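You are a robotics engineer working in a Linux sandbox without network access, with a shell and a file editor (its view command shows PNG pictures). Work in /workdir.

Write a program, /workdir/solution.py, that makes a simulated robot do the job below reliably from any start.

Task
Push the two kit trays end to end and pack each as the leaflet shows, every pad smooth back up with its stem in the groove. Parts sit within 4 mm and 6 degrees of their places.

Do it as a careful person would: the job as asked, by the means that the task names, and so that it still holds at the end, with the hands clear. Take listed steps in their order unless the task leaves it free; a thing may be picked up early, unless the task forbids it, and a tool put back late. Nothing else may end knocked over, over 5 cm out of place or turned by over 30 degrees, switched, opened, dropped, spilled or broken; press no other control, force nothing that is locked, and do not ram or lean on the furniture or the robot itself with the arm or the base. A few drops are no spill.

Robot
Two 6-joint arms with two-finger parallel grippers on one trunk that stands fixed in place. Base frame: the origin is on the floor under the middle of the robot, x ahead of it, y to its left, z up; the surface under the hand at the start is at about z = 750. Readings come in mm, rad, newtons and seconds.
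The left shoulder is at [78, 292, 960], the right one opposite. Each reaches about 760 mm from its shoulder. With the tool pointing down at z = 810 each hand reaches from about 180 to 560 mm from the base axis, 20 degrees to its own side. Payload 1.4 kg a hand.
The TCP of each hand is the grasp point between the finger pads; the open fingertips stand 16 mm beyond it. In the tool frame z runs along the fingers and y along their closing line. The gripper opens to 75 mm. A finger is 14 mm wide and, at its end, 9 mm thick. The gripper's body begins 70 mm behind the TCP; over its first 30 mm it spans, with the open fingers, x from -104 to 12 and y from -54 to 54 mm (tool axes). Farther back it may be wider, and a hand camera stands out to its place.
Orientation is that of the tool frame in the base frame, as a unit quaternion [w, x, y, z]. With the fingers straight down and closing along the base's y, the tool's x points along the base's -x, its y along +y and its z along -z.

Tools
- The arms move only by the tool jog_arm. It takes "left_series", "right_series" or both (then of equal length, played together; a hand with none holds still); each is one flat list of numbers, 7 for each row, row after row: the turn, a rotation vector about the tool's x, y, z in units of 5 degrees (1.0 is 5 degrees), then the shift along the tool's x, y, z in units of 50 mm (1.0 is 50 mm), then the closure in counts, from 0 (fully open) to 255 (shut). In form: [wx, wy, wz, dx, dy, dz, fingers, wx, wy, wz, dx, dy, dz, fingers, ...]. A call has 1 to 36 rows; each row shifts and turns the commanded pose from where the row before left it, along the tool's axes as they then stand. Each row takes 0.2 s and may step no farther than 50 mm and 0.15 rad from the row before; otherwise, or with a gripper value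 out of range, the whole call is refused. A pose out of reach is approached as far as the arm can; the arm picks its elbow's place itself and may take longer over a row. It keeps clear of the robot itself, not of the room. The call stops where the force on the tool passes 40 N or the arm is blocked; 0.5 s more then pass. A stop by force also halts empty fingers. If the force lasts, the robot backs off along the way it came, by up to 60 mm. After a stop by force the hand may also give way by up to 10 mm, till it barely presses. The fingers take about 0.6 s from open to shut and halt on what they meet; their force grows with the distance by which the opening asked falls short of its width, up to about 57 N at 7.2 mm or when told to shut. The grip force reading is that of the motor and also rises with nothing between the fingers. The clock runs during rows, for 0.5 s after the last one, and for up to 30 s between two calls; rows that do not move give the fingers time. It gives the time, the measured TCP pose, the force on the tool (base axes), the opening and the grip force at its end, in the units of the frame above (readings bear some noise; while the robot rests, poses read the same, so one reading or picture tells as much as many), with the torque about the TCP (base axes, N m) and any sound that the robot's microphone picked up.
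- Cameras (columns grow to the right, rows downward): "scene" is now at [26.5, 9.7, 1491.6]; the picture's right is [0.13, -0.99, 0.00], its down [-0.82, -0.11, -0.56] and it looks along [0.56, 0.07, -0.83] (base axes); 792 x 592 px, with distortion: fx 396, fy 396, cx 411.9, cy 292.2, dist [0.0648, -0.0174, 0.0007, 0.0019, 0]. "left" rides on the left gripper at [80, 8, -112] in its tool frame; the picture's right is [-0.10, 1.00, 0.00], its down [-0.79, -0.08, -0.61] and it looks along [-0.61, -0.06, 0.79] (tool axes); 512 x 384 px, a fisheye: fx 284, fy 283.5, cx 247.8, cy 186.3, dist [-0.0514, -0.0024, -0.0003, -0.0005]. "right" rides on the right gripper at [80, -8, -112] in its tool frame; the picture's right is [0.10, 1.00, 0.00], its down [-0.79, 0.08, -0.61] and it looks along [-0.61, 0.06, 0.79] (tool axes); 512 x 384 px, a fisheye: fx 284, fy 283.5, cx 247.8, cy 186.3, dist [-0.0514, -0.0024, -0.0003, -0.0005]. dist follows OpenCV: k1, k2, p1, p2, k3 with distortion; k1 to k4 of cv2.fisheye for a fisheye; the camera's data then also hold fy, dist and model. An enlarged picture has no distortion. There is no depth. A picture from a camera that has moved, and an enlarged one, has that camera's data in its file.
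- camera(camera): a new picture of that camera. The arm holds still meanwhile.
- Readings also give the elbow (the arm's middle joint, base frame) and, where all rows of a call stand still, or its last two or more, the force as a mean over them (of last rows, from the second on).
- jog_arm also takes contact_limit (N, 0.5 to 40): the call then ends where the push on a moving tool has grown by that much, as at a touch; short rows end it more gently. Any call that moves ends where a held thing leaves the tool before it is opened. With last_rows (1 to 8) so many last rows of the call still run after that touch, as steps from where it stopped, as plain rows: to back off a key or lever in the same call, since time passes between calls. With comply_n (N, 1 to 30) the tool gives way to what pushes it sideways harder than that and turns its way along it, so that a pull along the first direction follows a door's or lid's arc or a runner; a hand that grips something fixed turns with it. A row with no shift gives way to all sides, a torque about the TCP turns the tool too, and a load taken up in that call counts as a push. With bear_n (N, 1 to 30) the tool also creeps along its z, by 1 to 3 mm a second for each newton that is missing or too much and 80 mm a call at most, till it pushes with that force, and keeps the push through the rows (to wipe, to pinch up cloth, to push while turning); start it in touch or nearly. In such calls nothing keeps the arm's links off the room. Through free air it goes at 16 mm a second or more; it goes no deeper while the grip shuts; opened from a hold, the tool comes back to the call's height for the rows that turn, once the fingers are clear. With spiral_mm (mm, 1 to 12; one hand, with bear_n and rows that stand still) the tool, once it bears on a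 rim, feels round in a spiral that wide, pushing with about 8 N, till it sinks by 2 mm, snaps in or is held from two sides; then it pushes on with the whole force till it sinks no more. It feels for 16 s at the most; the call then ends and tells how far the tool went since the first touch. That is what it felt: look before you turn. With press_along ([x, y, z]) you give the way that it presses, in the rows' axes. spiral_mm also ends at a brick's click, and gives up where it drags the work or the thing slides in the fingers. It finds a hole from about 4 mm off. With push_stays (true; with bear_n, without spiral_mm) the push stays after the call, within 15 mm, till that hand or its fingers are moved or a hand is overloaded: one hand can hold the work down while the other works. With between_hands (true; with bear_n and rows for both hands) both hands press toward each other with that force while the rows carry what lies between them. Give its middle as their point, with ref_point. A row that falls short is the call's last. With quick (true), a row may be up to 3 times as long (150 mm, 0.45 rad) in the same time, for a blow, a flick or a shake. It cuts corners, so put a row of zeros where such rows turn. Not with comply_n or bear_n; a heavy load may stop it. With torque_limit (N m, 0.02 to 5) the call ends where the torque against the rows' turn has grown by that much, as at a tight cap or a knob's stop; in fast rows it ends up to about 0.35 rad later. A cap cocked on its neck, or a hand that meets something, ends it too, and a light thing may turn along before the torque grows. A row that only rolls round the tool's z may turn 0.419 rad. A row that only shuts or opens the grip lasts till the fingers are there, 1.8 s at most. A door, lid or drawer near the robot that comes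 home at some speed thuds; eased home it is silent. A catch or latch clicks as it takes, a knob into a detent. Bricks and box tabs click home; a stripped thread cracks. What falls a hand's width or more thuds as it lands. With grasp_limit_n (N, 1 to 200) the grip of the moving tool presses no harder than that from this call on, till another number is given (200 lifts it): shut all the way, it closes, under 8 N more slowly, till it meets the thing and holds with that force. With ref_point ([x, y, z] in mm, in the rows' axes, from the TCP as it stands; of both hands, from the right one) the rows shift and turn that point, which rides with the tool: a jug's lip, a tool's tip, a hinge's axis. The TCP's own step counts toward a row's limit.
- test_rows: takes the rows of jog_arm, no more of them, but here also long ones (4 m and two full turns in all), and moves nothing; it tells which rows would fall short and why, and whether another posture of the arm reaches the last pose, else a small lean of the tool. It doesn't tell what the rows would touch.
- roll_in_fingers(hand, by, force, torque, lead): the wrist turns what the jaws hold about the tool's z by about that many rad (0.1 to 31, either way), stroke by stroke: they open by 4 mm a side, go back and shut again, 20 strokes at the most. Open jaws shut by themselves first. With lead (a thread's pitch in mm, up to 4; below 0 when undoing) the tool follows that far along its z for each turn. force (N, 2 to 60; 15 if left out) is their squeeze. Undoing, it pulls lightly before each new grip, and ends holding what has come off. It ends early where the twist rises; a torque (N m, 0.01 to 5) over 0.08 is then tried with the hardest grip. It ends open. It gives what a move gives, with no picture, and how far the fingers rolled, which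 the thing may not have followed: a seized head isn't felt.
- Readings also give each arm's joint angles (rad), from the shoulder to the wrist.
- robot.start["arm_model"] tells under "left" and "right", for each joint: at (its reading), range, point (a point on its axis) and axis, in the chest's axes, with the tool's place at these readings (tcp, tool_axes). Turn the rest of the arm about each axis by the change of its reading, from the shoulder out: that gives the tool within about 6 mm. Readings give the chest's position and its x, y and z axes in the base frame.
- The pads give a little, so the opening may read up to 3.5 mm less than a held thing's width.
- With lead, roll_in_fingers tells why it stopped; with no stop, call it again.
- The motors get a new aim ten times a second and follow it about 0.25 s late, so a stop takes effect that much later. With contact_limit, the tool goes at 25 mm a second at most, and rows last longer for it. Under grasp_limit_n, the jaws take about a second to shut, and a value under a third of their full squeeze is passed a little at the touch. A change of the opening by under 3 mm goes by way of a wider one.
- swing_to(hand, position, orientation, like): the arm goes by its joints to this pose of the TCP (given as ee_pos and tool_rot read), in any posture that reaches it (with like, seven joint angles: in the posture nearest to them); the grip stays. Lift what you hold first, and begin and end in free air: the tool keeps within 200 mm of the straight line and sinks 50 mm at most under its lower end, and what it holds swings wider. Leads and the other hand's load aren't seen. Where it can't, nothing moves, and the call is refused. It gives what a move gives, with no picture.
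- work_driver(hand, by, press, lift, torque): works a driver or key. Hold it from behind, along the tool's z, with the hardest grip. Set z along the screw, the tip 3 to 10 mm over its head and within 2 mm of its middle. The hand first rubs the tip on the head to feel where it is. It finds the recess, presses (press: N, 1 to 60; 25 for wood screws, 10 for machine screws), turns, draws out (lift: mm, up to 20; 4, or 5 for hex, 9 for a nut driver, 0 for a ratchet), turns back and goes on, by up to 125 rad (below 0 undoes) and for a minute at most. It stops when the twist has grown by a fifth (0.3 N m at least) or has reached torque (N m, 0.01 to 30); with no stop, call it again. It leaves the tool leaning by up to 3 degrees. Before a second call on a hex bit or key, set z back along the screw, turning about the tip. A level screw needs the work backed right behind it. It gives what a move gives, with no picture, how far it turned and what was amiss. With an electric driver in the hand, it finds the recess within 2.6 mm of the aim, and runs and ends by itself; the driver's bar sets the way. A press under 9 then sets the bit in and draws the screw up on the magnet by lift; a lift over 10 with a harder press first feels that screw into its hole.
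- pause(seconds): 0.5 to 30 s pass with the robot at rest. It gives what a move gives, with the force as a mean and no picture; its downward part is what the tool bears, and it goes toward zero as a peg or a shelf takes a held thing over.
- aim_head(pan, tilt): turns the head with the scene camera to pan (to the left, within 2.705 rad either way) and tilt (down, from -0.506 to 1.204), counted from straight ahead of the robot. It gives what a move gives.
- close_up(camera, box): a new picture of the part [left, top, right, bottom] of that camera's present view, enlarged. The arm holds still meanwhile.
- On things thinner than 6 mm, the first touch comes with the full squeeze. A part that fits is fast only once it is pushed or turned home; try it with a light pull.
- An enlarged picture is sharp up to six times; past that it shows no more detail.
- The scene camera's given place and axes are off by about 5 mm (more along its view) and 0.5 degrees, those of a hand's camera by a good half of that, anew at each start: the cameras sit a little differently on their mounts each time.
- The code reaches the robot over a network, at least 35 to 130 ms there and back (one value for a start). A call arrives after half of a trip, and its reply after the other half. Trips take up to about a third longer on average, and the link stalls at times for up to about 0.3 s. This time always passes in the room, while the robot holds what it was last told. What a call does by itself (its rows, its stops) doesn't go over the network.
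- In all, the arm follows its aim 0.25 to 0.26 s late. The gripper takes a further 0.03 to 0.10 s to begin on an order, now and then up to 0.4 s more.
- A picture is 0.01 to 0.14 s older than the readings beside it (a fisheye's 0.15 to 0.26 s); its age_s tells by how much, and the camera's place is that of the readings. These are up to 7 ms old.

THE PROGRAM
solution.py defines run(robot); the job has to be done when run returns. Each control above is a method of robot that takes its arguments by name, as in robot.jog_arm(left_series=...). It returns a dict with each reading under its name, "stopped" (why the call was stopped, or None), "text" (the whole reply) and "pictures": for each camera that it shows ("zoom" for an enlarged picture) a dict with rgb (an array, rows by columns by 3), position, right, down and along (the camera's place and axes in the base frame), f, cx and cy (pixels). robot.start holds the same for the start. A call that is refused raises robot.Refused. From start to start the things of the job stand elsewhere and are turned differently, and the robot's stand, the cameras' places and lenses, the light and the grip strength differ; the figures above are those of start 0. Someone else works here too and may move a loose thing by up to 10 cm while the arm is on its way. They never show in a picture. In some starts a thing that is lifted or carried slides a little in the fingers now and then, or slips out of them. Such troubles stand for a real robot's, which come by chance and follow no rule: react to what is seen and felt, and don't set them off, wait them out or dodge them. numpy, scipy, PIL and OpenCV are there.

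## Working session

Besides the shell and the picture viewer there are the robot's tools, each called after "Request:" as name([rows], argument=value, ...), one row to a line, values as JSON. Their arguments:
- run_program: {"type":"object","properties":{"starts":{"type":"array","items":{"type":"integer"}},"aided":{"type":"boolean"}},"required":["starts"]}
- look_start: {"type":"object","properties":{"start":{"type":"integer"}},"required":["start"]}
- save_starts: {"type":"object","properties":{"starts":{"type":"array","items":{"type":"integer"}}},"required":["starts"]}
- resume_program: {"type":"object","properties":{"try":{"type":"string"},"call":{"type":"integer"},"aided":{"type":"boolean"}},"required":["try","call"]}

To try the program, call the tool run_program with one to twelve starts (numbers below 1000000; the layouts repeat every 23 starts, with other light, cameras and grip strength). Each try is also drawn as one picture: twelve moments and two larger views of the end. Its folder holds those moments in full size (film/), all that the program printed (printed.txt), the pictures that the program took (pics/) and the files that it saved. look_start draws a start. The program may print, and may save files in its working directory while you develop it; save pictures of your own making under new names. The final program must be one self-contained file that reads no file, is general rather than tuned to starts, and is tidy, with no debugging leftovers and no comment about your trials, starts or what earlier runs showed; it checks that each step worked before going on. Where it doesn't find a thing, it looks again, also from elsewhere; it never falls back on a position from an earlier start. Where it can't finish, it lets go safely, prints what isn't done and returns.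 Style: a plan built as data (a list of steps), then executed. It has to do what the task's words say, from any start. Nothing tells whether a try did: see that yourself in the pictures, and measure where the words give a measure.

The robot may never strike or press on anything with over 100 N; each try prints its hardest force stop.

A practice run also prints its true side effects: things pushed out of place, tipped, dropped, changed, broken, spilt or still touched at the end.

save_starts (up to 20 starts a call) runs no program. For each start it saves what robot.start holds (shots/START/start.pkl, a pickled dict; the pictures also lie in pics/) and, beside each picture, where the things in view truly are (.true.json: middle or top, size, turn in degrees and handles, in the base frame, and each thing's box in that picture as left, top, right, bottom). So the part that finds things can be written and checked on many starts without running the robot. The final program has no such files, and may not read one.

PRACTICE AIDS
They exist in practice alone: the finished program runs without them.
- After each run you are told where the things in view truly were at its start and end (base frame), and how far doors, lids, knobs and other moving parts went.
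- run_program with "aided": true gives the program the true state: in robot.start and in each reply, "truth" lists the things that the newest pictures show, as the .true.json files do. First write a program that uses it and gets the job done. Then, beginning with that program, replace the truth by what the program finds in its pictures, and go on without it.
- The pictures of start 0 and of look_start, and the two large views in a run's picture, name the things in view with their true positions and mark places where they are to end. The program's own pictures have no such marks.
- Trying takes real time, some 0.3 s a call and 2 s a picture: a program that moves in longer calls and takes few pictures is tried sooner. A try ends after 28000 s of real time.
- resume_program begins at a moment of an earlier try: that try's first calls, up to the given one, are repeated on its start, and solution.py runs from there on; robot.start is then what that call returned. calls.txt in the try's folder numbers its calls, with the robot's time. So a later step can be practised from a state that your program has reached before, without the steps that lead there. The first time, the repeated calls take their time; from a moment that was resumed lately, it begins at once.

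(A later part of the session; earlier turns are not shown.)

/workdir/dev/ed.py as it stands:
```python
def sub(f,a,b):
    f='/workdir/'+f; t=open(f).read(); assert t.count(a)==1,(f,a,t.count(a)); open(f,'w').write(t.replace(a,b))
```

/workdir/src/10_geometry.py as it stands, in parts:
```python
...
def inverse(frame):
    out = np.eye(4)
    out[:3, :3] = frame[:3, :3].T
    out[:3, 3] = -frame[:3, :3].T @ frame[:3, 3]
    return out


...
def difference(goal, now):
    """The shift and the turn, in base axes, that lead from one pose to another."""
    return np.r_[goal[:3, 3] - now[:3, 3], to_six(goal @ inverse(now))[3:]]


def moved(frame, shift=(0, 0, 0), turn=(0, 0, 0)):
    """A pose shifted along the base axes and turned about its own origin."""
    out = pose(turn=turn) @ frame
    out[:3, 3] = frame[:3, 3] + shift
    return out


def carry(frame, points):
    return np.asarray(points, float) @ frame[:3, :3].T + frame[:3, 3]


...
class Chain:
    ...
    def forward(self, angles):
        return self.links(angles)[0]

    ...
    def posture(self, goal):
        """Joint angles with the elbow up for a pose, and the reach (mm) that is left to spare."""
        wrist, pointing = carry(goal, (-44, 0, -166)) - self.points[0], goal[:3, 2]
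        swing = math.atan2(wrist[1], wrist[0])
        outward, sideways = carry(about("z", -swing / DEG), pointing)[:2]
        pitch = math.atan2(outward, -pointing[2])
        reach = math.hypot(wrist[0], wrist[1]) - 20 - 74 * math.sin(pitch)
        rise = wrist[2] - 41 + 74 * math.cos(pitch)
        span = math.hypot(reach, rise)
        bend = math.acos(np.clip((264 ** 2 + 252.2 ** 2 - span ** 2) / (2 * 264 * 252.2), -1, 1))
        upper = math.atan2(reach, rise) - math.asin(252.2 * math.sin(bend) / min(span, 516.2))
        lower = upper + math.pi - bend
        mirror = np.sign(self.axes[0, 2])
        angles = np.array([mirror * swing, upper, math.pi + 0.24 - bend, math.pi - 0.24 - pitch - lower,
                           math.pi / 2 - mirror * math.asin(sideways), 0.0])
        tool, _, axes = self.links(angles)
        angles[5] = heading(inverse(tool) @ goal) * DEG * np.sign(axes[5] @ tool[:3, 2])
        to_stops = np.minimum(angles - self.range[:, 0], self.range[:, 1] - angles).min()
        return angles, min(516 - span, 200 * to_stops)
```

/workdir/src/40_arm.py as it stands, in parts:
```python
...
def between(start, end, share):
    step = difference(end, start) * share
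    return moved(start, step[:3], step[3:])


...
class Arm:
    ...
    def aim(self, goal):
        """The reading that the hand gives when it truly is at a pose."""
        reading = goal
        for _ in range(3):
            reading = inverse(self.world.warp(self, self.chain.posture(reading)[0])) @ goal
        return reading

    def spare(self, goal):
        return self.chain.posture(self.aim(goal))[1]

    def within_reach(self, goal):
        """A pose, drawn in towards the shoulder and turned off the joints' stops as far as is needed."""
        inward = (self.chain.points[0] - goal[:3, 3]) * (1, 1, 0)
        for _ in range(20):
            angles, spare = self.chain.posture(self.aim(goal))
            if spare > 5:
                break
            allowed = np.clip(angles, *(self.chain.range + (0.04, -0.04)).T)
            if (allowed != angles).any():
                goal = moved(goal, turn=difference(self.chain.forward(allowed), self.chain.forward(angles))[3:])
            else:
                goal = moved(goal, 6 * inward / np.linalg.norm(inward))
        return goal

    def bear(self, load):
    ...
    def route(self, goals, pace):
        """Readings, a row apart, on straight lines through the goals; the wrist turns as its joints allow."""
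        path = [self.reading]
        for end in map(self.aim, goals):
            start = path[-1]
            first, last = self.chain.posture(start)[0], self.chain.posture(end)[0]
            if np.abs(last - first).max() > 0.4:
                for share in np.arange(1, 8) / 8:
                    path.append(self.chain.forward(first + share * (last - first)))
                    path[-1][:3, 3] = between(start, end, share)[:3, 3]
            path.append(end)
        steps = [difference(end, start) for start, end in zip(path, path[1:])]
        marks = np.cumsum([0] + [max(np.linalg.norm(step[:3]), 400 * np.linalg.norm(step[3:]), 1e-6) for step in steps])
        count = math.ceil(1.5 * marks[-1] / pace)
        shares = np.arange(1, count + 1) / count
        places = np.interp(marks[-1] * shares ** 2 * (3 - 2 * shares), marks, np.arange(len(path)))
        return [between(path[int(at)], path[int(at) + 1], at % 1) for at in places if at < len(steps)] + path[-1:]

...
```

```bash
cd /workdir; cat src/30_vision.py; cat dev/debug.py
```

```text
# ---------------------------------------------------------------- pictures

class View:
    """A picture with its lens; arm is the arm that carried the camera, if any."""

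    def __init__(self, picture, arm=None):
        self.rgb = picture["rgb"]
        self.size = np.array(self.rgb.shape[1::-1])
        self.model, self.dist = picture.get("model"), picture.get("dist")
        self.focal = np.array([picture["f"], picture.get("fy", picture["f"])])
        self.centre = np.array([picture["cx"], picture["cy"]])
        self.given = frame_of([picture[key] for key in ("right", "down", "along")], picture["position"])
        self.arm, self.tones, self.slopes = arm, {}, {}

    def pixels(self, points):
        """Where points in the camera's frame appear."""
        radius = np.hypot(points[..., :1], points[..., 1:2]) + 1e-9
        if self.model == "fisheye":
            angle = np.arctan2(radius, points[..., 2:])
            bent = np.minimum(angle, 1.5) ** 2
            plane = points[..., :2] / radius * angle * np.polyval([*self.dist[::-1], 1], bent)
        else:
            plane = points[..., :2] / np.maximum(points[..., 2:], 1)
        if self.model == "radial":
            k1, k2, p1, p2, k3 = self.dist
            x, y = plane[..., :1], plane[..., 1:]
            r2 = np.minimum(x * x + y * y, 3)
            plane = plane * (1 + k1 * r2 + k2 * r2 ** 2 + k3 * r2 ** 3) + np.concatenate(
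                [2 * p1 * x * y + p2 * (r2 + 2 * x * x), p1 * (r2 + 2 * y * y) + 2 * p2 * x * y], -1)
        return plane * self.focal + self.centre

    def shows(self, pixels, border=4):
        inside = ((pixels > border) & (pixels < self.size - 1 - border)).all(-1)
        if self.model == "fisheye":
            inside &= np.linalg.norm(pixels - self.centre, axis=-1) < 0.93 * self.focal[0]
        return inside

    def tone(self, name):
        """A grey picture in which things of that colour stand out bright."""
        if name not in self.tones:
            red, green, blue = cv2.split(cv2.GaussianBlur(self.rgb.astype(np.float32), (0, 0), 0.6))
            colour = np.maximum(np.maximum(green - red, red - blue), 0)
            self.tones[name] = {"dark": lambda: -(green + 1.5 * colour),
                                "steel": lambda: -(green + 1.5 * colour - 5 * np.clip(blue - green, -8, 8) + 40),
                                "pulp": lambda: red + np.maximum(red - blue, 0),
                                "grey": lambda: green - np.minimum(1.5 * colour, green)}[name]()
        return self.tones[name]

    def slope(self, name, blur):
        """The tone's gradient, scaled so that any clear edge has about length 1."""
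        if (name, blur) not in self.slopes:
            tone = cv2.GaussianBlur(self.tone(name), (0, 0), blur)
            slope = np.dstack([cv2.Sobel(tone, -1, 1, 0), cv2.Sobel(tone, -1, 0, 1)]) * blur / 8
            floor = 0.04 * (np.abs(tone) + 30)
            self.slopes[name, blur] = slope / (np.linalg.norm(slope, axis=2) + floor)[..., None]
        return self.slopes[name, blur]


def sample(image, pixels):
    pixels = pixels.astype(np.float32)
    return cv2.remap(image, pixels[..., 0], pixels[..., 1], cv2.INTER_LINEAR, borderMode=cv2.BORDER_REPLICATE)


def crossing(planes, eye, rays, margin):
    """How far along each ray it enters a convex solid; infinite where it misses."""
    towards = rays @ planes[:, :3].T
    towards[np.abs(towards) < 1e-9] = 1e-9
    depth = (margin - planes[:, :3] @ eye - planes[:, 3]) / towards
    enter = np.where(towards < 0, depth, 0).max(1)
    return np.where(enter < np.where(towards > 0, depth, np.inf).min(1), enter, np.inf)


def outline(shape, relative, step):
    """Points and tangents, in a shape's frame, of its outline as seen from a camera, and which lie on marks."""
    eye = inverse(relative)[:3, 3]
    points, tangents, marked = [], [], []
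    for index, solid in enumerate(shape.solids[:shape.drawn]):
        seen = carry(relative, solid)
        axis = seen.mean(0) / np.linalg.norm(seen.mean(0))
        across = np.cross((0, 1, 0), axis)
        plane = seen @ np.array([across, np.cross(axis, across)]).T / np.maximum(seen @ axis, 1)[:, None]
        corners = solid[cv2.convexHull((plane * 1000).astype(np.float32), returnPoints=False)[:, 0]]
        sides = np.roll(corners, -1, 0) - corners
        ends = np.r_[0, np.cumsum(np.linalg.norm(sides, axis=1))]
        along = np.arange(step / 2, ends[-1], step)
        side = np.searchsorted(ends, along) - 1
        tangent = sides[side] / np.diff(ends)[side, None]
        point = corners[side] + tangent * (along - ends[side])[:, None]
        free, mark = np.ones(len(point), bool), index >= shape.plain
        for other, planes in enumerate(shape.planes):
            if other != index:
                depth = crossing(planes, eye, point - eye, 0.4)
                free &= (1 - depth) * np.linalg.norm(eye) < 2 if mark else np.isinf(depth)
        points.append(point[free])
        tangents.append(-tangent[free] if mark else tangent[free])
        marked.append(np.full(free.sum(), mark))
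    return np.vstack(points), np.vstack(tangents), np.concatenate(marked)


def edges(view, shape, relative, others, margin=2.0, border=4):
    """The unhidden outline: its points, pixels, outward normals and the pixels' Jacobians."""
    points, tangents, marked = outline(shape, relative, shape.step)
    seen = carry(relative, points)
    free = view.shows(view.pixels(seen), border) & (seen[:, 2] > 10)
    for other, place in others:
        back = inverse(place)
        rays = seen @ back[:3, :3].T
        depth = np.where(~marked & (other.tone == shape.tone != "pulp"), 1e9, 1)
        for planes in other.blockers:
            free &= crossing(planes, back[:3, 3], rays, margin if other.tone != "pulp" else 0) > depth
    points, tangents, seen = points[free], tangents[free], seen[free]
    pixels = view.pixels(seen)
    slope = np.stack([view.pixels(seen + axis * 0.01) - pixels for axis in relative[:3, :3].T], 2) / 0.01
    along = np.einsum("nij,nj->ni", slope, tangents)
    normals = along[:, ::-1] * (1, -1) / (np.linalg.norm(along, axis=1, keepdims=True) + 1e-9)
    return points, pixels, normals, np.concatenate([slope, np.cross(points[:, None], slope)], 2)


def nearest_edge(tone, pixels, normals, reach):
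    """Offset along each normal of the best fall in tone within reach, and its contrast."""
    offsets = np.arange(-reach - 1, reach + 1.01, 0.5)
    values = sample(tone, pixels[:, None] + offsets[None, :, None] * normals[:, None])
    fall, offsets = values[:, :-4] - values[:, 4:], offsets[2:-2]
    level = np.abs(values[:, :-4]) + np.abs(values[:, 4:]) + 40
    peak = (fall[:, 1:-1] >= fall[:, :-2]) & (fall[:, 1:-1] > fall[:, 2:])
    merit = np.where(peak, np.minimum(fall / level, 0.2)[:, 1:-1], 0) * np.exp(-(offsets[1:-1] / reach) ** 2)
    rows, best = np.arange(len(pixels)), merit.argmax(1) + 1
    before, top, after = (fall[rows, best + i] for i in (-1, 0, 1))
    fine = np.clip(0.5 * (before - after) / np.minimum(before - 2 * top + after, -1e-6), -1, 1)
    return offsets[best] + 0.5 * fine, np.where(merit.max(1) > 0, top / level[rows, best], 0)


def scatter(view, shape, relative, spread, others):
    """The most likely offset of a shape's pose, by trying many within its spread."""
    _, pixels, normals, jacobian = edges(view, shape, relative, others)
    if len(pixels) < 12:
        return np.zeros(6)
    keep = np.linspace(0, len(pixels) - 1, min(len(pixels), 110)).astype(int)
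    pixels, normals, jacobian = pixels[keep], normals[keep], jacobian[keep].reshape(-1, 6)
    root = np.linalg.cholesky(spread)
    moves = (jacobian @ root).astype(np.float32)
    width = math.sqrt((moves ** 2).sum() / len(keep))
    blur = max(1.0, min(4.0, round(width / 4)))
    random = np.random.default_rng(0)
    tried = random.standard_normal((int(np.clip(40 * (width / blur) ** 2, 600, 12000)), 6)) * 1.3
    _, gains, directions = np.linalg.svd(moves / math.sqrt(len(keep)), full_matrices=False)
    for blur in (blur, max(1.0, blur / 2), max(1.0, blur / 2), 1.0):
        where = pixels + (tried.astype(np.float32) @ moves.T).reshape(len(tried), -1, 2)
        match = -(sample(view.slope(shape.tone, blur), where) * normals).sum(2)
        score = (match * np.abs(match)).mean(1) - 0.004 * (tried ** 2).sum(1)
        best = tried[np.argsort(-score)[:25]]
        jitter = random.standard_normal((25, 40, 6)) * np.minimum(0.5 * blur / (gains + 1e-9), 0.5)
        jitter[:, 0] = 0
        tried = (best[:, None] + jitter @ directions).reshape(-1, 6)
    return root @ best[0]


Fit = collections.namedtuple("Fit", "pose information pull share length")


def register(view, shape, relative, spread, others):
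    """Fit a shape's outline to a picture.

    Returns the pose seen from the camera, the information that the edges hold on it, their
    pull away from it, the share of the outline that was found and the outline's length in mm.
    """
    spread = spread + np.diag(sigmas(0.4, 0.15) ** 2)
    offset = scatter(view, shape, relative, spread, others)
    prior, tone = np.linalg.inv(spread), view.tone(shape.tone)
    scale = view.focal[0] / np.linalg.norm(carry(relative, shape.middle))
    noise = math.hypot(0.3, shape.rough * scale)
    for reach in np.maximum((5, 4, 3, 3, 2.5), 3 * noise).round(0):
        points, pixels, normals, jacobian = edges(view, shape, relative @ from_six(offset), others)
        if len(points) < 12:
            return Fit(relative, None, None, 0, 0)
        gap, contrast = nearest_edge(tone, pixels, normals, reach)
        rows, step = np.einsum("ni,nij->nj", normals, jacobian), np.zeros(6)
        for _ in range(4):
            miss = gap - rows @ step
            weight = np.clip(contrast / 0.06, 0, 1) ** 2 / (1 + (miss / max(noise, reach / 5)) ** 2) ** 2
            weight *= shape.step / 12 / noise ** 2
            information, pull = rows.T @ (rows * weight[:, None]), rows.T @ (weight * gap)
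            step = np.linalg.solve(information + prior, pull - prior @ offset)
        offset = to_six(from_six(offset) @ from_six(step))
    found = (np.abs(gap - rows @ step) < max(2.2 * noise, 1.1)) & (contrast > 0.03)
    return Fit(relative @ from_six(offset), information, pull - information @ step, found.mean(),
               len(found) * shape.step)


def search(view, eye, shape, resting, region, headings, count):
    """The best few poses, with scores, of a shape that lies anywhere in a region (xs, ys).

    The picture is redrawn as if the camera looked straight down, so that a shift of the
    thing is a shift of its outline.
    """
    level, cell = carry(resting, shape.middle)[2], 0.7 * shape.step
    rim = np.linalg.norm(shape.points - shape.middle, axis=1).max() * 1.3 + 8
    xs, ys = (np.arange(high + rim, low - rim, -cell) for low, high in region)
    ground = np.stack(np.broadcast_arrays(xs[:, None], ys, level), -1)
    pixels = view.pixels(carry(inverse(eye), ground))
    flat_view = View({"rgb": sample(view.rgb, pixels), "f": (eye[2, 3] - level) / cell,
                      "cx": (ys[0] - eye[1, 3]) / cell, "cy": (xs[0] - eye[0, 3]) / cell, "position": eye[:3, 3],
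                      "right": (0, -1, 0), "down": (-1, 0, 0), "along": (0, 0, -1)})
    slope = flat_view.slope(shape.tone, 1.0) * view.shows(pixels)[..., None].astype(np.float32)
    border, middle = int(rim / cell), np.array([len(ys) // 2, len(xs) // 2])
    rows, columns = len(xs) - 2 * border, len(ys) - 2 * border
    scores = np.zeros((len(headings), rows, columns), np.float32)
    for score, turn in zip(scores, headings):
        frame = flat(xs[middle[1]], ys[middle[0]], 0, turn) @ resting
        _, where, normals, _ = edges(flat_view, shape, inverse(flat_view.given) @ frame, [], border=-1e4)
        keep = np.linspace(0, len(where) - 1, 70).astype(int)
        for (u, v), normal in zip(np.clip(where[keep] - middle + border, 0, 2 * border).round().astype(int),
                                  normals[keep].astype(np.float32)):
            patch = slope[v:v + rows, u:u + columns]
            match = np.maximum(patch[..., 0] * -normal[0] - patch[..., 1] * normal[1], 0)
            score += match * match / 70
    found, best, apart = [], scores.max(0), int(np.ptp(shape.points, axis=0)[:2].min() / 2 / cell) + 8
    for _ in range(count):
        row, column = np.unravel_index(best.argmax(), best.shape)
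        turn = headings[scores[:, row, column].argmax()]
        found.append((flat(xs[row + border], ys[column + border], 0, turn) @ resting, best[row, column]))
        best[max(row - apart, 0):row + apart, max(column - apart, 0):column + apart] = 0
    return found


# ---------------------------------------------------------------- what the robot believes

class Thing:
    """Something with a shape; its pose counts from the base, or from the hand that holds it."""

    def __init__(self, name, shape, kind=None):
        self.name, self.shape, self.kind = name, shape, kind
        self.frame, self.holder = None, None


class World:
    """One Kalman filter over the errors of the cameras and arms and the poses of all things."""

    JOINT_ERROR = np.array([0.6, 1.0, 1.5, 3.0, 3.0, 3.0]) * DEG
    JOINT_SAG = np.array([0.01, 0.1, 0.1, 0.6, 0.6, 0.3]) * DEG
    PLAY = sigmas(0.9, 0.25)

    def __init__(self):
        self.mean, self.cov, self.blocks = np.zeros(0), np.zeros((0, 0)), {}
        self.things, self.arms = [], []
        self.forget("scene", sigmas((3.5, 3.5, 6), 0.5))

    def add_arm(self, arm):
        self.arms.append(arm)
        for part, spread in (("joints", self.JOINT_ERROR), ("sag", self.JOINT_SAG), ("stand", sigmas(1.5, 0.1)),
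                             ("play", self.PLAY), ("mount", sigmas(2.0, 0.25))):
            self.forget((arm, part), spread)
        self.put(arm.fingers, self.hand(arm), sigmas(0.1, 0.05), arm)

    def forget(self, key, spread):
        """Start six numbers of the state afresh."""
        if key not in self.blocks:
            self.blocks[key] = np.arange(6) + len(self.mean)
            self.mean, self.cov = np.pad(self.mean, (0, 6)), np.pad(self.cov, (0, 6))
        block = self.blocks[key]
        self.mean[block], self.cov[block], self.cov[:, block] = 0, 0, 0
        self.cov[block, block] = spread ** 2

    def loosen(self, key, spread, pivot=None):
        """Allow for an unknown move, along and about the axes of a pivot."""
        root = np.diag(spread)
        if pivot is not None:
            turn = pivot[:3, :3]
            root = np.block([[turn, np.cross(pivot[:3, 3], turn.T).T], [np.zeros((3, 3)), turn]]) @ root
        self.cov[np.ix_(self.blocks[key], self.blocks[key])] += root @ root.T

    def fade(self, arm, travel):
        """An arm's play changes as it moves."""
        block, kept = self.blocks[arm, "play"], math.exp(-travel / 200)
        self.mean[block] *= kept
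        self.cov[block] *= kept
        self.cov[:, block] *= kept
        self.loosen((arm, "play"), self.PLAY * math.sqrt(1 - kept ** 2))
< truncated lines 280-329 >
...se in a view, counted from about_pose, and its Jacobian by the state."""
        keys = [thing, (view.arm, "mount") if view.arm else "scene"]
        for arm in {view.arm} ^ {thing.holder}:
            keys += [(arm, part) for part in ("joints", "sag", "stand", "play")] if arm else []
        back = inverse(about_pose)
        here = to_six(back @ self.relative(view, thing))
        jacobian = np.zeros((6, len(self.mean)))
        for index in np.concatenate([self.blocks[key] for key in keys]):
            self.mean[index] += 1e-3
            jacobian[:, index] = (to_six(back @ self.relative(view, thing)) - here) / 1e-3
            self.mean[index] -= 1e-3
        return here, jacobian

    def match(self, view, thing, slack=0.0):
        """Fit a thing in a picture, near where it is believed to be."""
        expected = self.relative(view, thing)
        jacobian = self.sensitivity(view, thing, expected)[1]
        spread = jacobian @ self.cov @ jacobian.T + np.diag(sigmas(slack, slack / 2) ** 2)
        return register(view, thing.shape, expected, spread, self.around(view, thing))

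    def around(self, view, thing):
        """All that may hide a thing in a view, as shapes with their poses."""
        others = [(other.shape, self.relative(view, other)) for other in self.things if other is not thing]
        back = inverse(self.eye(view))
        return others + [(shape, back @ frame) for arm in self.arms if arm is not view.arm for shape, frame in arm.limbs()]

    def observe(self, view, thing):
        """Find a thing in a picture and learn from it: True, False if it isn't there, None if it is hidden."""
        fit = self.match(view, thing)
        if fit.length < thing.shape.length * (0.6 if fit.share > 0.9 else 1):
            return None
        if fit.share < thing.shape.share + 0.15:
            fit = max(fit, self.match(view, thing, 2.0), key=lambda each: each.share)
        if fit.share < thing.shape.share:
            return False
        self.learn(view, thing, fit)
        return True

    def learn(self, view, thing, fit):
        soften = np.linalg.inv(np.eye(6) + fit.information @ np.diag(sigmas(0.15, 0.08) ** 2))
        information, pull, before = soften @ fit.information, soften @ fit.pull, self.mean.copy()
        for _ in range(3):
            here, jacobian = self.sensitivity(view, thing, fit.pose)
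            shared = self.cov @ jacobian.T
            gain = shared @ np.linalg.inv(np.eye(6) + information @ jacobian @ shared)
            self.mean = before + gain @ (pull - information @ (here + jacobian @ (before - self.mean)))
        self.cov -= gain @ information @ shared.T
        self.cov = (self.cov + self.cov.T) / 2

# ---- development only
import pickle, time, json
np.set_printoptions(precision=1, suppress=True, linewidth=200)
import builtins
_log=open('log.txt','w',buffering=1); _moves=open('moves.txt','w',buffering=1)
def print(*a,**k): builtins.print(*a,file=_log)
def say(*a): print(*a); builtins.print(*a)
_count=[0]; _shown=[]; _T0=time.time()
def six(f): return np.round(to_six(f)/sigmas(1,1),1).tolist()
def _draw(view,items,fits):
    im=np.ascontiguousarray((255*(view.rgb/255.)**.6).astype('u1'))
    for shape,rel,others,color in fits:
        for p in edges(view,shape,rel,others)[1]: cv2.circle(im,tuple((p*16).astype(int)),12,color,-1,cv2.LINE_AA,4)
    return im
_obs=World.observe; _match=World.match; _learn=World.learn; _pic=Sight.picture
_last={}
def _picture(self,arm,points):
    v=_pic(self,arm,points)
    if v is not None: _count[0]+=1; v.n=_count[0]; v.fits=[]
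    return v
def _m(self,view,thing,slack=0.0):
    f=_match(self,view,thing,slack); _last.setdefault('fits',[]).append(f); return f
def _save(view): cv2.imwrite(f'v{view.n:03d}.jpg',_draw(view,None,view.fits)[:,:,::-1],[cv2.IMWRITE_JPEG_QUALITY,88])
def _o(self,view,thing):
    _last['fits']=[]; before=self.relative(view,thing); others=self.around(view,thing)
    r=_obs(self,view,thing); f=max(_last['fits'],key=lambda f:f.share)
    print(f"  v{view.n} {view.arm.side[0] if view.arm else 's'} {thing.name}: {r} {'/'.join(f'{g.share:.2f}' for g in _last['fits'])} L{f.length:.0f} d={six(inverse(before)@(self.relative(view,thing) if r else f.pose))}")
    view.fits.append((thing.shape,self.relative(view,thing) if r else f.pose,others,(0,255,0) if r else (255,0,0))); _save(view)
    return r
World.observe=_o; World.match=_m; Sight.picture=_picture
_admit=Sight.admit
def _a(self,thing,frame,arm=None):
    r=_admit(self,thing,frame,arm); print(f'  v{_count[0]} admit {thing.name} {r}',six(self.world.place(thing) if r else frame)); return r
Sight.admit=_a
_find=Sight.find
_NAME={'tray':'kit tray','post':'kit post','link':'kit link arm','pad':'kit charging pad','pouch':'kit screw pouch','cable':'kit cable bundle'}
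def _true(kind,t):
    f=flat(*t['centre'],t['yaw']+(90 if kind in('tray','link','pad') else 0))@pose(-np.array(_MID.get(kind,(0,0,51)),float)); f[2,3]=KINDS[kind].height; return f
def _f(self,things,*a,**k):
    lost=_find(self,things,*a,**k); kind=things[0].kind
    if FIX and not _B[0].row:
        _rb[0].camera(camera='scene'); T=[_true(kind.name,t) for t in _rb[0].truth if t['name']==_NAME[kind.name]]
        for th in things:
            if th in lost: continue
            f=self.world.place(th); g=min(T,key=lambda g:np.linalg.norm((g-f)[:3,3])); d=np.linalg.norm((g-f)[:3,3]); h=wrapped(heading(g)-heading(f))
            if d>22 or abs(h)>8: say(f'VISION wrong {th.name} {d:.0f} {h:.0f}'); self.world.drop(th); lost.append(th)
        for th in lost[:]:
            for g in T:
                if all(o.shape is not th.shape or np.linalg.norm((self.world.place(o)-g)[:3,3])>22 for o in self.world.things):
                    self.world.put(th,g,sigmas((5,5,.5),(.5,.5,1))); r=self.look(None,th); say('VISION fixed',th.name,r); lost.remove(th); break
    return lost
Sight.find=_f
def calib(world):
    for k in world.blocks:
        if isinstance(k,tuple) and k[1] in('joints','mount','stand'): print('   ',k[0].side,k[1],world.value(k)/(DEG if k[1] in('joints','sag') else sigmas(1,1)))
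    print('    scene',world.value('scene')/sigmas(1,1))
# ---- harness: call count, truth, saved states
class _Robot:
    def __init__(s,r): s.r=r; s.n=0; s.start=r.start; s.Refused=r.Refused; s.truth=[]; s.t=0
    def __getattr__(s,k):
        f=getattr(s.r,k)
        def g(**kw):
            o=f(**kw); s.n+=1; s.t=o.get('time_s',s.t)
            if o.get('truth'): s.truth=o['truth']; _watch(s,k)
            if o.get('stopped'): print('  STOPPED',o['stopped'])
            for l in o.get('text','').splitlines():
                if any(w in l.lower() for w in('sound','heard','thud','click')): print('  SOUND',l[:200])
            if k=='jog_arm':
                side='left' if 'left_series' in kw else 'right'
                _moves.write(f"{s.n} t{s.t:.1f} {side[0]} rows {len(kw[side+'_series'])//7} q {np.round(o[side+'_joint angles'],2).tolist()} p {o[side+'_ee_pos']} gap {o[side+'_finger_gap']} F {o[side+'_force']} \n")
                for kk,v in o.items():
                    if kk not in _KNOWN and not kk.startswith(('left_','right_')) and 'joints allow' not in kk: print('  REPLY',s.n,kk,str(v)[:200])
            s.last=o; return o
        return g
_seen={}; _KNOWN={'stopped','text','pictures','truth','time_s','chest position','chest axes','head pan, tilt'}
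def _watch(r,k):
    if k not in('camera','close_up'): return
    with open('truth.jsonl','a') as f: f.write(json.dumps([r.n,r.t,[(t['name'],t['centre'],t['yaw'],t['tilt'],t['foot_top_z']) for t in r.truth],[(a.gap,six(a.hand)) for a in _B[0].arms] if _B[0] else None])+'\n')
    for t in r.truth:
        old=_seen.setdefault(t['name'],[]); c=np.array(t['centre']); full=len(old)>=(2 if t['name'].startswith('kit') else 1)
        d=[np.linalg.norm(c-o) for o in old]
        if d and min(d)<6: old[int(np.argmin(d))]=c; continue
        if not full: old.append(c); continue
        same=[np.array(u['centre']) for u in r.truth if u['name']==t['name'] and u is not t]
        d=[x+(1e4 if any(np.linalg.norm(o-u)<6 for u in same) else 0) for x,o in zip(d,old)]; i=int(np.argmin(d))
        held=_B[0] and any(x.holder and x.kind and x.kind.name in t['name'] and np.linalg.norm(_B[0].place(x)[:3,3]-c)<60 for x in _B[0].world.things)
        if not held and not(t['name']=='kit tray' and _pushing[0]): print(f"  MOVED call {r.n} {t['name']} {old[i]} -> {c} yaw {t['yaw']} tilt {t['tilt']} z {t['foot_top_z']}")
        old[i]=c
_pushing=[0]
_G=globals(); _rb=[None]
def _names(): return {id(v):k for k,v in _G.items() if isinstance(v,(type,Shape))}
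def _dump(bench,name):
    names=_names()
    class P(pickle.Pickler):
        def persistent_id(s,o):
            if o is _rb[0]: return '@robot'
            return names.get(id(o)) if isinstance(o,(type,Shape)) and getattr(o,'__module__','')==Shape.__module__ else None
    for v in bench.sight.lenses.values(): v.rgb=v.rgb[:2,:2]; v.tones={}; v.slopes={}
    P(open(name,'wb')).dump(bench)
def _load(path):
    class U(pickle.Unpickler):
        def persistent_load(s,k): return _rb[0] if k=='@robot' else _G[k]
    b=U(open(path,'rb')).load()
    for a in b.arms:
        if not isinstance(a.load,tuple): a.load=NO_LOAD
        a.fingers.shape=hand_shape(round(a.gap))
        c=a.chain; c.twists=np.zeros((6,4,4)); c.twists[:,:3,:3]=np.cross(np.eye(3),c.axes[:,None]); c.twists[:,:3,3]=np.cross(c.points,c.axes)
    for k,ts in b.things.items():
        for t in ts: t.kind=KINDS[k]
    return b
_perform=perform; _run=run; RESUME=None; STOP=99; RETRY=False; GOON=False; FIX=False; VERB=False; ZOOM=True
def perform(bench,step):
    i=PLAN.index(step) if step in PLAN else -1; r=_rb[0]
    _B[0]=bench
    if i==STOP: _dump(bench,f'state_{i}_{r.n}.pkl')
    if i>=STOP: return True
    _dump(bench,f'state_{i}_{r.n}.pkl'); print(f'== {i} {step.what} call {r.n} t {r.t:.0f} real {time.time()-_T0:.0f}')
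    ok=_perform(bench,step) if RETRY else _once(bench,step)
    if not ok: say('FAILED',step.what)
    if not ok and GOON and i>2:
        ps=[p for p in bench.things[step.arguments[0]] if p not in bench.packed]
        for p in sorted(ps,key=lambda p:(not p.holder,p.frame is not None))[:1]:
            if p.holder: p.holder.bear(NO_LOAD); p.holder.open(75)
            bench.world.drop(p); bench.packed[p]=None
        return True
    return ok
def run(robot):
    global Bench
    r=_rb[0]=_Robot(robot)
    if RESUME:
        _,i,n=RESUME.split('/')[-1][:-4].split('_'); r.n=int(n); b=_B[0]=_load('/workdir/runs/'+RESUME)
        for s in PLAN[int(i):]:
            if not perform(b,s): print('not done',s.what); break
        try: b.use(None)
        except Trouble as e: print(e)
    else: _run(r)
    _report(r)
    say(f'== end call {r.n} t {r.t:.0f} real {time.time()-_T0:.0f}')
_B=[None]
_MID={'post':(7.5,0,1),'link':(0,0,8),'pad':(-11,0,4),'pouch':(0,0,15),'cable':(3.5,1.7,8.5)}
def _tframe(k): return flat(*k['centre'][:2],750,k['yaw']+90)
def _cmp(bench,part,tray):
    T=_rb[0].truth; c=carry(bench.place(part),_MID[part.kind.name]); tp=bench.place(tray)
    near=lambda name,p:min([t for t in T if name in t['name']],key=lambda t:np.linalg.norm(np.subtract(t['centre'],p)),default=None)
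    t,k=near(part.kind.name+(' ' if part.kind.name in('link','cable') else ''),c),near('kit tray',tp[:3,3]+(0,0,50))
    if t and k: print('    belief',carry(inverse(tp),c),'minus truth',carry(inverse(tp),c)-carry(inverse(_tframe(k)),t['centre']),'yaw',t['yaw']-k['yaw']-90,'tilt',t['tilt'],'z',np.subtract(t['foot_top_z'],750))
def _report(r):
    if r.start.get('truth') is None and not r.truth: return
    r.camera(camera='scene'); T=r.truth; trays=[t for t in T if t['name']=='kit tray']; b=_B[0]
    for t in T:
        if t['name'].startswith('kit') and t not in trays and trays:
            k=min(trays,key=lambda k:np.hypot(*np.subtract(k['centre'],t['centre'])[:2])); p=carry(inverse(_tframe(k)),t['centre'])
            if abs(p[0])<75 and abs(p[1])<120: print(' TRUE',t['name'][4:],'tray',k['centre'][1],p,'yaw',wrapped(t['yaw']-k['yaw']-90),'tilt',t['tilt'],'z',np.subtract(t['foot_top_z'],750))
    if ZOOM and b:
        for n,t in zip('RL',b.trays):
            if t.frame is not None: cv2.imwrite(f'end_{n}.jpg',_pic(b.sight,None,carry(b.place(t),TRAY.points)).rgb[:,:,::-1])
_lu=line_up
def line_up(bench,part,tray):
    try: _lu(bench,part,tray)
    finally: _cmp(bench,part,tray)
_push=push
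def push(bench,tray,goal,spot):
    print(f' push {tray.name} at {spot.point[:2]} way {spot.way[:2]} need {shortfall(spot,bench.place(tray),goal):.1f} from {six(bench.place(tray))}')
    _push(bench,tray,goal,spot); print(f'  -> left {shortfall(spot,bench.place(tray),goal):.1f} at {six(bench.place(tray))}')
_settle=Arm.work_to; _press=Arm.press
def _p(self,goal):
    n=_rb[0].n; _press(self,goal); print(f'  press {self.side[0]} x{_rb[0].n-n} {np.round(difference(self.hand,goal)/sigmas(1,1),1).tolist()} F {self.force}')
Arm.press=_p
def _s(self,goal,*a,**k):
    n=_rb[0].n
    try: return _settle(self,goal,*a,**k)
    finally: print(f'  settle {self.side[0]} x{_rb[0].n-n} {np.round(difference(self.hand,goal)/sigmas(1,1),1).tolist()}'+(f' bias {self.friction.mean[:,0]*1e3} F {self.force}' if VERB else ''))
Arm.work_to=_s
_track=Bench.track
def _t(self,arm,thing):
    _pushing[0]=1
    try: _track(self,arm,thing)
    finally: _pushing[0]=0
    pass; print('    hand in thing',six(inverse(self.place(thing))@arm.hand@inverse(WEDGE)),'F',arm.force)
Bench.track=_t
def _once(bench,step):
    try: step.action(bench,*step.arguments); return True
    except Trouble as e:
        print('TROUBLE',e); return False
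_pick=pick_up; _put=put_down; _open=Arm.open; _pack=pack
def pick_up(bench,part,grip):
    print(f' pick {part.name} {grip.arm.side} room {grip.room:.0f} at {six(bench.place(part))} grip {six(grip.pick@inverse(DOWN))}')
    _pick(bench,part,grip); a=grip.arm; print('  lifted gap',a.gap,'F',a.force,'lead',a.lead()*1e3,'bias',a.friction.mean[:,0]*1e3,'band',a.friction.mean[:,1]*1e3)
def put_down(bench,part,tray,seat,*a):
    _cur[:]=bench,part,tray,seat
    try: _put(bench,part,tray,seat,*a)
    finally: _cur[:]=[]
_cur=[]
def _op(self,gap,**k):
    if _cur: b,p,t,s=_cur; print('  release at',six(inverse(b.place(t)@s)@b.place(p)),'F',self.force,'lead',self.lead()*1e3,'bias',self.friction.mean[:,0]*1e3)
    h=self.hand; _open(self,gap,**k); print(f'  open {gap:.0f}: gap {self.gap} force {_rb[0].last[self.side+"_grasp_force"]} hand moved',np.round(difference(self.hand,h)/sigmas(1,1),1).tolist())
Arm.open=_op
def pack(bench,kind,index):
    _pack(bench,kind,index)
    for p,t in bench.packed.items():
        if p.kind.name==kind and t is bench.trays[index]: print(' PACKED',p.name,'off',six(inverse(bench.place(t)@PACKING[kind].seat)@bench.place(p)),'tray',six(bench.place(t))); _cmp(bench,p,t)
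PLAN[:]=[s._replace(action=pack) if s.action is _pack else s for s in PLAN]
```

View /workdir/start0/pics/000_scene.png

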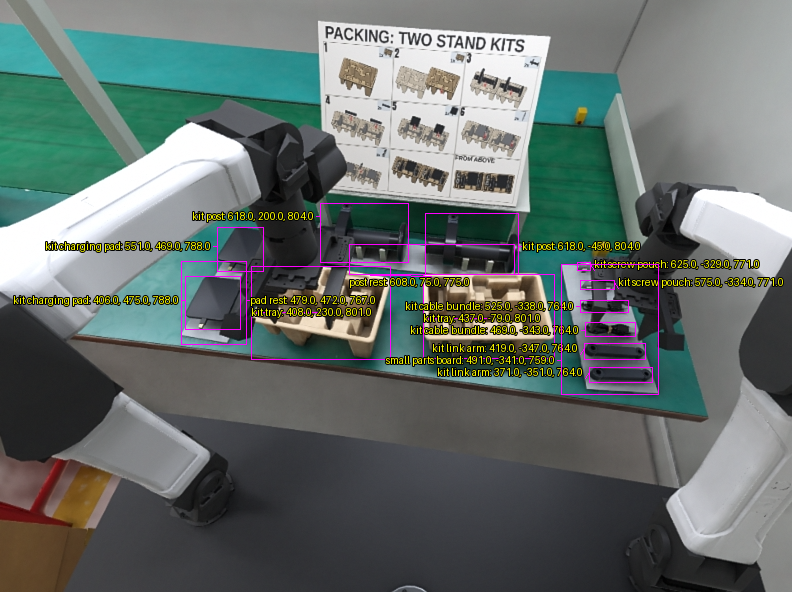

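```bash
cd /workdir; ls v | head -60; ls dev; sed -n 278,330p src/30_vision.py; cat dev/topcmp.py | head -30
```

```text
a.png
above.png
above_raw.png
b.png
c.png
S.py
base.py
build.py
bundle.py
bundle2.py
c_ori.py
cab4.pkl
cabobs.pkl
cal8.pkl
cal8.py
cam.py
cloud.npy
debug.py
ed.py
eyes.pkl
eyes2.pkl
f_cab.py
f_cab2.py
f_cab3.py
f_cab4.py
f_fing.py
f_fing2.py
f_fing3.py
f_link.py
f_link2.py
f_post.py
fing.pkl
fit0.py
fit1.py
fuse.py
go.sh
hist.py
kerr.py
kin.py
lay.py
leaf.py
leaf2.py
leaf3.py
leaf4.py
leaf5.py
leaf6.py
lg.sh
lib0.py
m_why.py
mock.py
mvs.pkl
mvs.py
ori.pkl
padrel.pkl
places.py
planviews.py
post.pkl
pv2.py
pv3.py
reach.py
reach2.py
reach3.py
reach4.py
shp.py
slices.py
t1.pkl
t1.py
t2.py
t3.py
t4.py
t_fric.py
t_load.py
t_search.py
topcmp.py
tours.txt
trk.py
tv.py
v15.pkl
views0.pkl
views1.pkl
x_body.py
x_cab.py
x_cfg.py
x_fric.py
x_pre.py
x_probe.py
x_probe2.py
x_probe3.py
x_push.py
x_survey.py
        self.cov[:, block] *= kept
        self.loosen((arm, "play"), self.PLAY * math.sqrt(1 - kept ** 2))

    def put(self, thing, frame, spread, holder=None):
        """Take a thing to be at a pose in the base frame; a held thing's spread counts at the TCP."""
        if thing not in self.things:
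            self.things.append(thing)
        thing.frame, thing.holder = inverse(self.hand(holder)) @ frame if holder else frame, holder
        self.forget(thing, 0 * spread)
        self.loosen(thing, spread, inverse(thing.frame) if holder else None)

    def shift(self, thing, frame, spread):
        """Take a loose thing to have moved to about this pose."""
        thing.frame = frame @ inverse(from_six(self.value(thing)))
        self.loosen(thing, spread)

    def drop(self, thing):
        if thing in self.things:
            self.things.remove(thing)
        thing.frame, thing.holder = None, None

    def value(self, key):
        return self.mean[self.blocks[key]]

    def warp(self, arm, angles):
        """What turns a hand's reading into its true pose, at these joint readings."""
        bent = angles + self.value((arm, "joints")) + self.value((arm, "sag")) * arm.chain.weight(angles, arm.load)
        stand, play = self.value((arm, "stand")), self.value((arm, "play"))
        tool = arm.chain.forward(bent)
        tool = moved(tool, stand[:3] + np.cross(stand[3:], tool[:3, 3] - arm.chain.points[0]), stand[3:])
        return moved(tool, play[:3], play[3:]) @ inverse(arm.chain.forward(angles))

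    def hand(self, arm):
        return self.warp(arm, arm.angles) @ arm.reading

    def eye(self, view):
        if view.arm:
            return self.hand(view.arm) @ view.arm.mount @ from_six(self.value((view.arm, "mount")))
        return view.given @ from_six(self.value("scene"))

    def place(self, thing):
        own = thing.frame @ from_six(self.value(thing))
        return self.hand(thing.holder) @ own if thing.holder else own

    def relative(self, view, thing):
        if view.arm and thing.holder is view.arm:
            mount = view.arm.mount @ from_six(self.value((view.arm, "mount")))
            return inverse(mount) @ thing.frame @ from_six(self.value(thing))
        return inverse(self.eye(view)) @ self.place(thing)

    def sensitivity(self, view, thing, about_pose):
        """A thing's pose in a view, counted from about_pose, and its Jacobian by the state."""
        keys = [thing, (view.arm, "mount") if view.arm else "scene"]
from S import *
def rect(path,z=90):
    rgb,f,c,model,dist,rel=pickle.load(open(path,'rb'))
    v=View(dict(rgb=rgb,f=f[0],fy=f[1],cx=c[0],cy=c[1],model=model,dist=dist,right=(1,0,0),down=(0,1,0),along=(0,0,1),position=(0,0,0)))
    print('eye',inverse(rel)[:3,3])
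    X,Y=np.meshgrid(80-np.arange(960)/6,125-np.arange(420)/6,indexing='ij')
    im=sample(rgb,v.pixels(carry(rel,np.stack([X,Y,z+0*X-0.19*(X-10)*0],-1))))
    return (255*(im/255.)**.6).astype('u1'),v,rel
top=cv2.imread('../v/above_raw.png')[:,:420,::-1].copy()
ims=[top]
for p in sys.argv[1:]: ims+= [rect(p,84)[0],rect(p,102)[0]]
im=np.ascontiguousarray(np.hstack(ims))
for X in range(-70,80,10): cv2.line(im,(0,(80-X)*6),(im.shape[1],(80-X)*6),(255,0,0) if X==0 else (0,200,255),1)
for k in range(len(ims)):
    for Y in range(70,121,10): cv2.line(im,(420*k+(125-Y)*6,0),(420*k+(125-Y)*6,960),(0,200,255),1)
save('../v/a.png',im[:760])
```

View /workdir/v/above_raw.png

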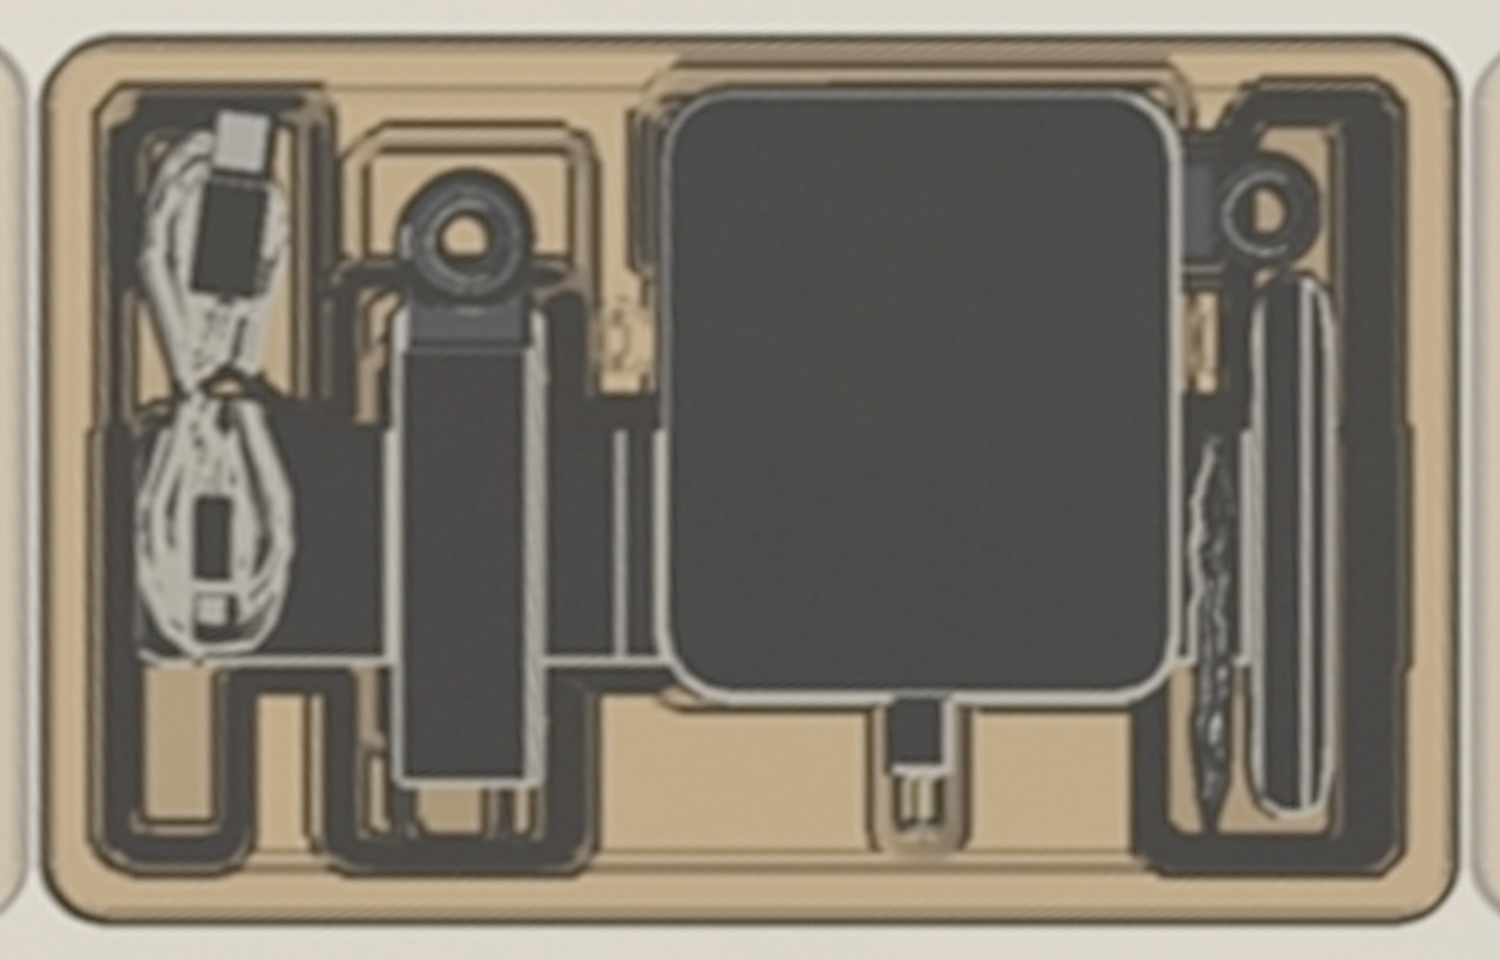

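```bash
cd /workdir/dev; cat ed.py; cat go.sh; cat lg.sh; cat hist.py; cat > /tmp/e1.py <<'EOF'
from ed import sub
sub('src/10_geometry.py','''        return angles, min(516 - span, 200 * to_stops)
''','''        return angles, min(516 - span, 200 * to_stops)

    def from_body(self, goal):
        """How far (mm) the hand's camera stays from the robot's trunk and from its own shoulder."""
        x, y, z = camera = carry(goal, (80, 0, -112))
        return min(max(x - 192, z - 873, abs(y) - 450), math.hypot(*(camera - self.points[0])[:2]) - 80)
''')
sub('src/40_arm.py','''        return self.chain.posture(self.aim(goal))[1]

    def within_reach(self, goal):
        """A pose, drawn in towards the shoulder and turned off the joints' stops as far as is needed."""
        inward = (self.chain.points[0] - goal[:3, 3]) * (1, 1, 0)
        for _ in range(20):
            angles, spare = self.chain.posture(self.aim(goal))
            if spare > 5:
                break
            allowed = np.clip(angles, *(self.chain.range + (0.04, -0.04)).T)
            if (allowed != angles).any():
                goal = moved(goal, turn=difference(self.chain.forward(allowed), self.chain.forward(angles))[3:])
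            else:
                goal = moved(goal, 6 * inward / np.linalg.norm(inward))
        return goal
''','''        """The room (mm) that the arm has left at a pose; below 0 it can't get there."""
        reading = self.aim(goal)
        return min(self.chain.posture(reading)[1], self.chain.from_body(reading))

    def within_reach(self, goal):
        """The nearest pose that the arm gets to."""
        reading = self.aim(goal)
        return self.chain.within_reach(reading) @ inverse(reading) @ goal
''')
sub('src/10_geometry.py','''- self.points[0])[:2]) - 80)
''','''- self.points[0])[:2]) - 80)

    def within_reach(self, goal):
        """A pose, kept off the joints' stops and the body and drawn in as far as is needed."""
        for _ in range(25):
            angles, spare = self.posture(goal)
            allowed = np.clip(angles, *(self.range + (0.04, -0.04)).T)
            outward = (goal[:3, 3] - self.points[0]) * (1, 1, 0)
            outward /= np.linalg.norm(outward)
            if spare < 5 and (allowed != angles).any():
                goal = moved(goal, turn=difference(self.forward(allowed), self.forward(angles))[3:])
            elif spare < 5:
                goal = moved(goal, -6 * outward)
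            elif self.from_body(goal) < 5:
                goal = moved(goal, 5 * outward + (0, 0, 3))
            else:
                break
        return goal
''')
sub('src/40_arm.py','''            if np.abs(last - first).max() > 0.4:
                for share in np.arange(1, 8) / 8:
                    path.append(self.chain.forward(first + share * (last - first)))
                    path[-1][:3, 3] = between(start, end, share)[:3, 3]
''','''            for share in np.arange(1, 8) / 8 if np.abs(last - first).max() > 0.4 else ():
                via = self.chain.forward(first + share * (last - first))
                via[:3, 3] = between(start, end, share)[:3, 3]
                path.append(self.chain.within_reach(via))
''')
EOF
python /tmp/e1.py; cat mock.py | head -60
```

```text
def sub(f,a,b):
    f='/workdir/'+f; t=open(f).read(); assert t.count(a)==1,(f,a,t.count(a)); open(f,'w').write(t.replace(a,b))
#!/bin/bash
# usage: go.sh STOP [RUN/state_file] [extra python]
cd /workdir; { echo "STOP=$1"; [ -n "$2" ] && echo "RESUME='$2'"; echo "$3"; } > dev/x_cfg.py; python dev/build.py dev/debug.py dev/x_cfg.py
#!/bin/bash
grep -vE "admit| True [01]\.[7-9]| True 1.00|settle . x[01] |hand in thing" /workdir/runs/$1/log.txt | cut -c1-${2:-190}; ls /workdir/runs/$1 | grep pkl | tr '\n' ' '
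import sys,json,glob,numpy as np
run,name=sys.argv[1:3]; after=int(sys.argv[3]) if sys.argv[3:] else 0
steps=sorted((int(f.split('_')[-1][:-4]),int(f.split('_')[-2])) for f in glob.glob(f'/workdir/runs/{run}/state_*.pkl'))
last={}
for l in open(f'/workdir/runs/{run}/truth.jsonl'):
    n,t,T,_=json.loads(l)
    for nm,c,yaw,tilt,z in T:
        if name in nm and n>=after and (name=='tray' or (c[2]<860 and c[2]>800 and z[1]<870 and c[0]<500 and abs(c[1])<260)):
            k=c[1]>-20; v=(np.array(c),np.array(z),yaw)
            if k not in last or np.abs(v[0]-last[k][0]).max()>1.5 or abs(np.ptp(v[1])-np.ptp(last[k][1]))>1.5 or abs(yaw-last[k][2])>1.5:
                print(f"{'RL'[k]} s{max(s for c0,s in steps if c0<n)} n{n} t{t:.0f} {[int(x) for x in c]} y{yaw:.0f} e{z[1]-z[0]:.0f}",end=' | '); last[k]=v
print()
"""kinematic mock: perfect vision, ideal joints"""
from S import *
import sys,traceback
G=globals()
def things_of(n):
    out=[]
    for f in glob.glob(f'/workdir/shots/{n}/pics/*.true.json'):
        for t in json.load(open(f))['things']:
            if not any(u['name']==t['name'] and u['centre']==t['centre'] for u in out): out.append(t)
    return out
MID={'tray':(0,0,51),'post':(7.5,0,1),'link':(0,0,8),'pad':(-11,0,4),'pouch':(0,0,15),'cable':(3.5,1.7,8.5)}
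NAME={'tray':'kit tray','post':'kit post','link':'kit link arm','pad':'kit charging pad','pouch':'kit screw pouch','cable':'kit cable bundle'}
def frame(kind,t):
    h=t['yaw']+(90 if kind in('tray','link','pad') else 0)
    f=flat(*t['centre'],h)@pose(-np.array(MID[kind],float)); f[2,3]=KINDS[kind].height; return f
class Robot:
    class Refused(Exception): pass
    def __init__(s,n): s.start=pickle.load(open(f'/workdir/shots/{n}/start.pkl','rb')); s.T=things_of(n); s.rows=0; s.calls=0; s.low=[]
    def aim_head(s,**k): pass
    def camera(s,camera): return s.start
LOG=[]
def send(self,commands,**o):
    r=self.robot; r.rows+=len(commands)+1; r.calls+=1
    for c in commands:
        sp=self.chain.posture(c)[1]
        if sp<-3: LOG.append(f'path short {self.side} {sp:.0f} at {c[:3,3].round()}'); break
    self.command=self.reading=commands[-1]; self.angles=self.chain.posture(self.reading)[0]
    self.gap=75*(1-self.closure/255)
    if 'grasp_limit_n' in o: self.gap=WIDTH[0]-.5
    elif self.closure>254 and any(t.holder is self and t.kind for t in self.world.things): self.gap=WIDTH[0]-.5
WIDTH=[0]
Arm.send=send; Arm.droop=lambda s,r:np.zeros(6); Friction.lead=lambda s,w:np.zeros(6); Friction.learn=lambda *a:None; Friction.way=lambda s,l:np.zeros(6)
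Sight.look=lambda s,arm,*things:[True]*len(things)
def find(s,things,*a,**k):
    kind=things[0].kind
    for th,t in zip(things,[t for t in s.robot.T if t['name']==NAME[kind.name]]): s.world.put(th,frame(kind.name,t),kind.spread)
    return [t for t in things if t.frame is None]
Sight.find=find
_pick=pick_up; _push=push
def pick_up(bench,part,grip,*a):
    WIDTH[0]=PACKING[part.kind.name].width
    LOG.append(f'{part.kind.name}:{grip.arm.side[0]}{grip.room:.0f}/{-to_six(grip.hold@inverse(DOWN)@about("z",0))[4]/DEG:.0f}'); return _pick(bench,part,grip,*a)
def push(*a):
    LOG.append('p'); return _push(*a)
import S; S.pick_up=pick_up; S.push=push
def one(n,hook=None):
    LOG.clear(); r=Robot(n); b=Bench(r)
    for i,st in enumerate(PLAN):
        if hook: hook(b,i)
        try: st.action(b,*st.arguments)
        except Trouble as e:
            tb=traceback.extract_tb(sys.exc_info()[2]); LOG.append(f'\n   FAIL {st.what}: {e} @'+'>'.join(f'{f.name}:{f.lineno}' for f in tb[1:-1])+'\n')
            if i<3: break
            for t in b.world.things[:]:
                if t.holder and t.kind: b.world.drop(t); b.packed[t]=b.trays[0]
            b.use(None)
    print(n,'calls',r.calls,'rows',r.rows,' '.join(LOG),flush=True); return b
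if __name__=='__main__':
    for n in (map(int,sys.argv[1:]) if sys.argv[1:] else range(23)): one(n)Traceback (most recent call last):
  File "/tmp/e1.py", line 1, in <module>
    from ed import sub
ModuleNotFoundError: No module named 'ed'
```

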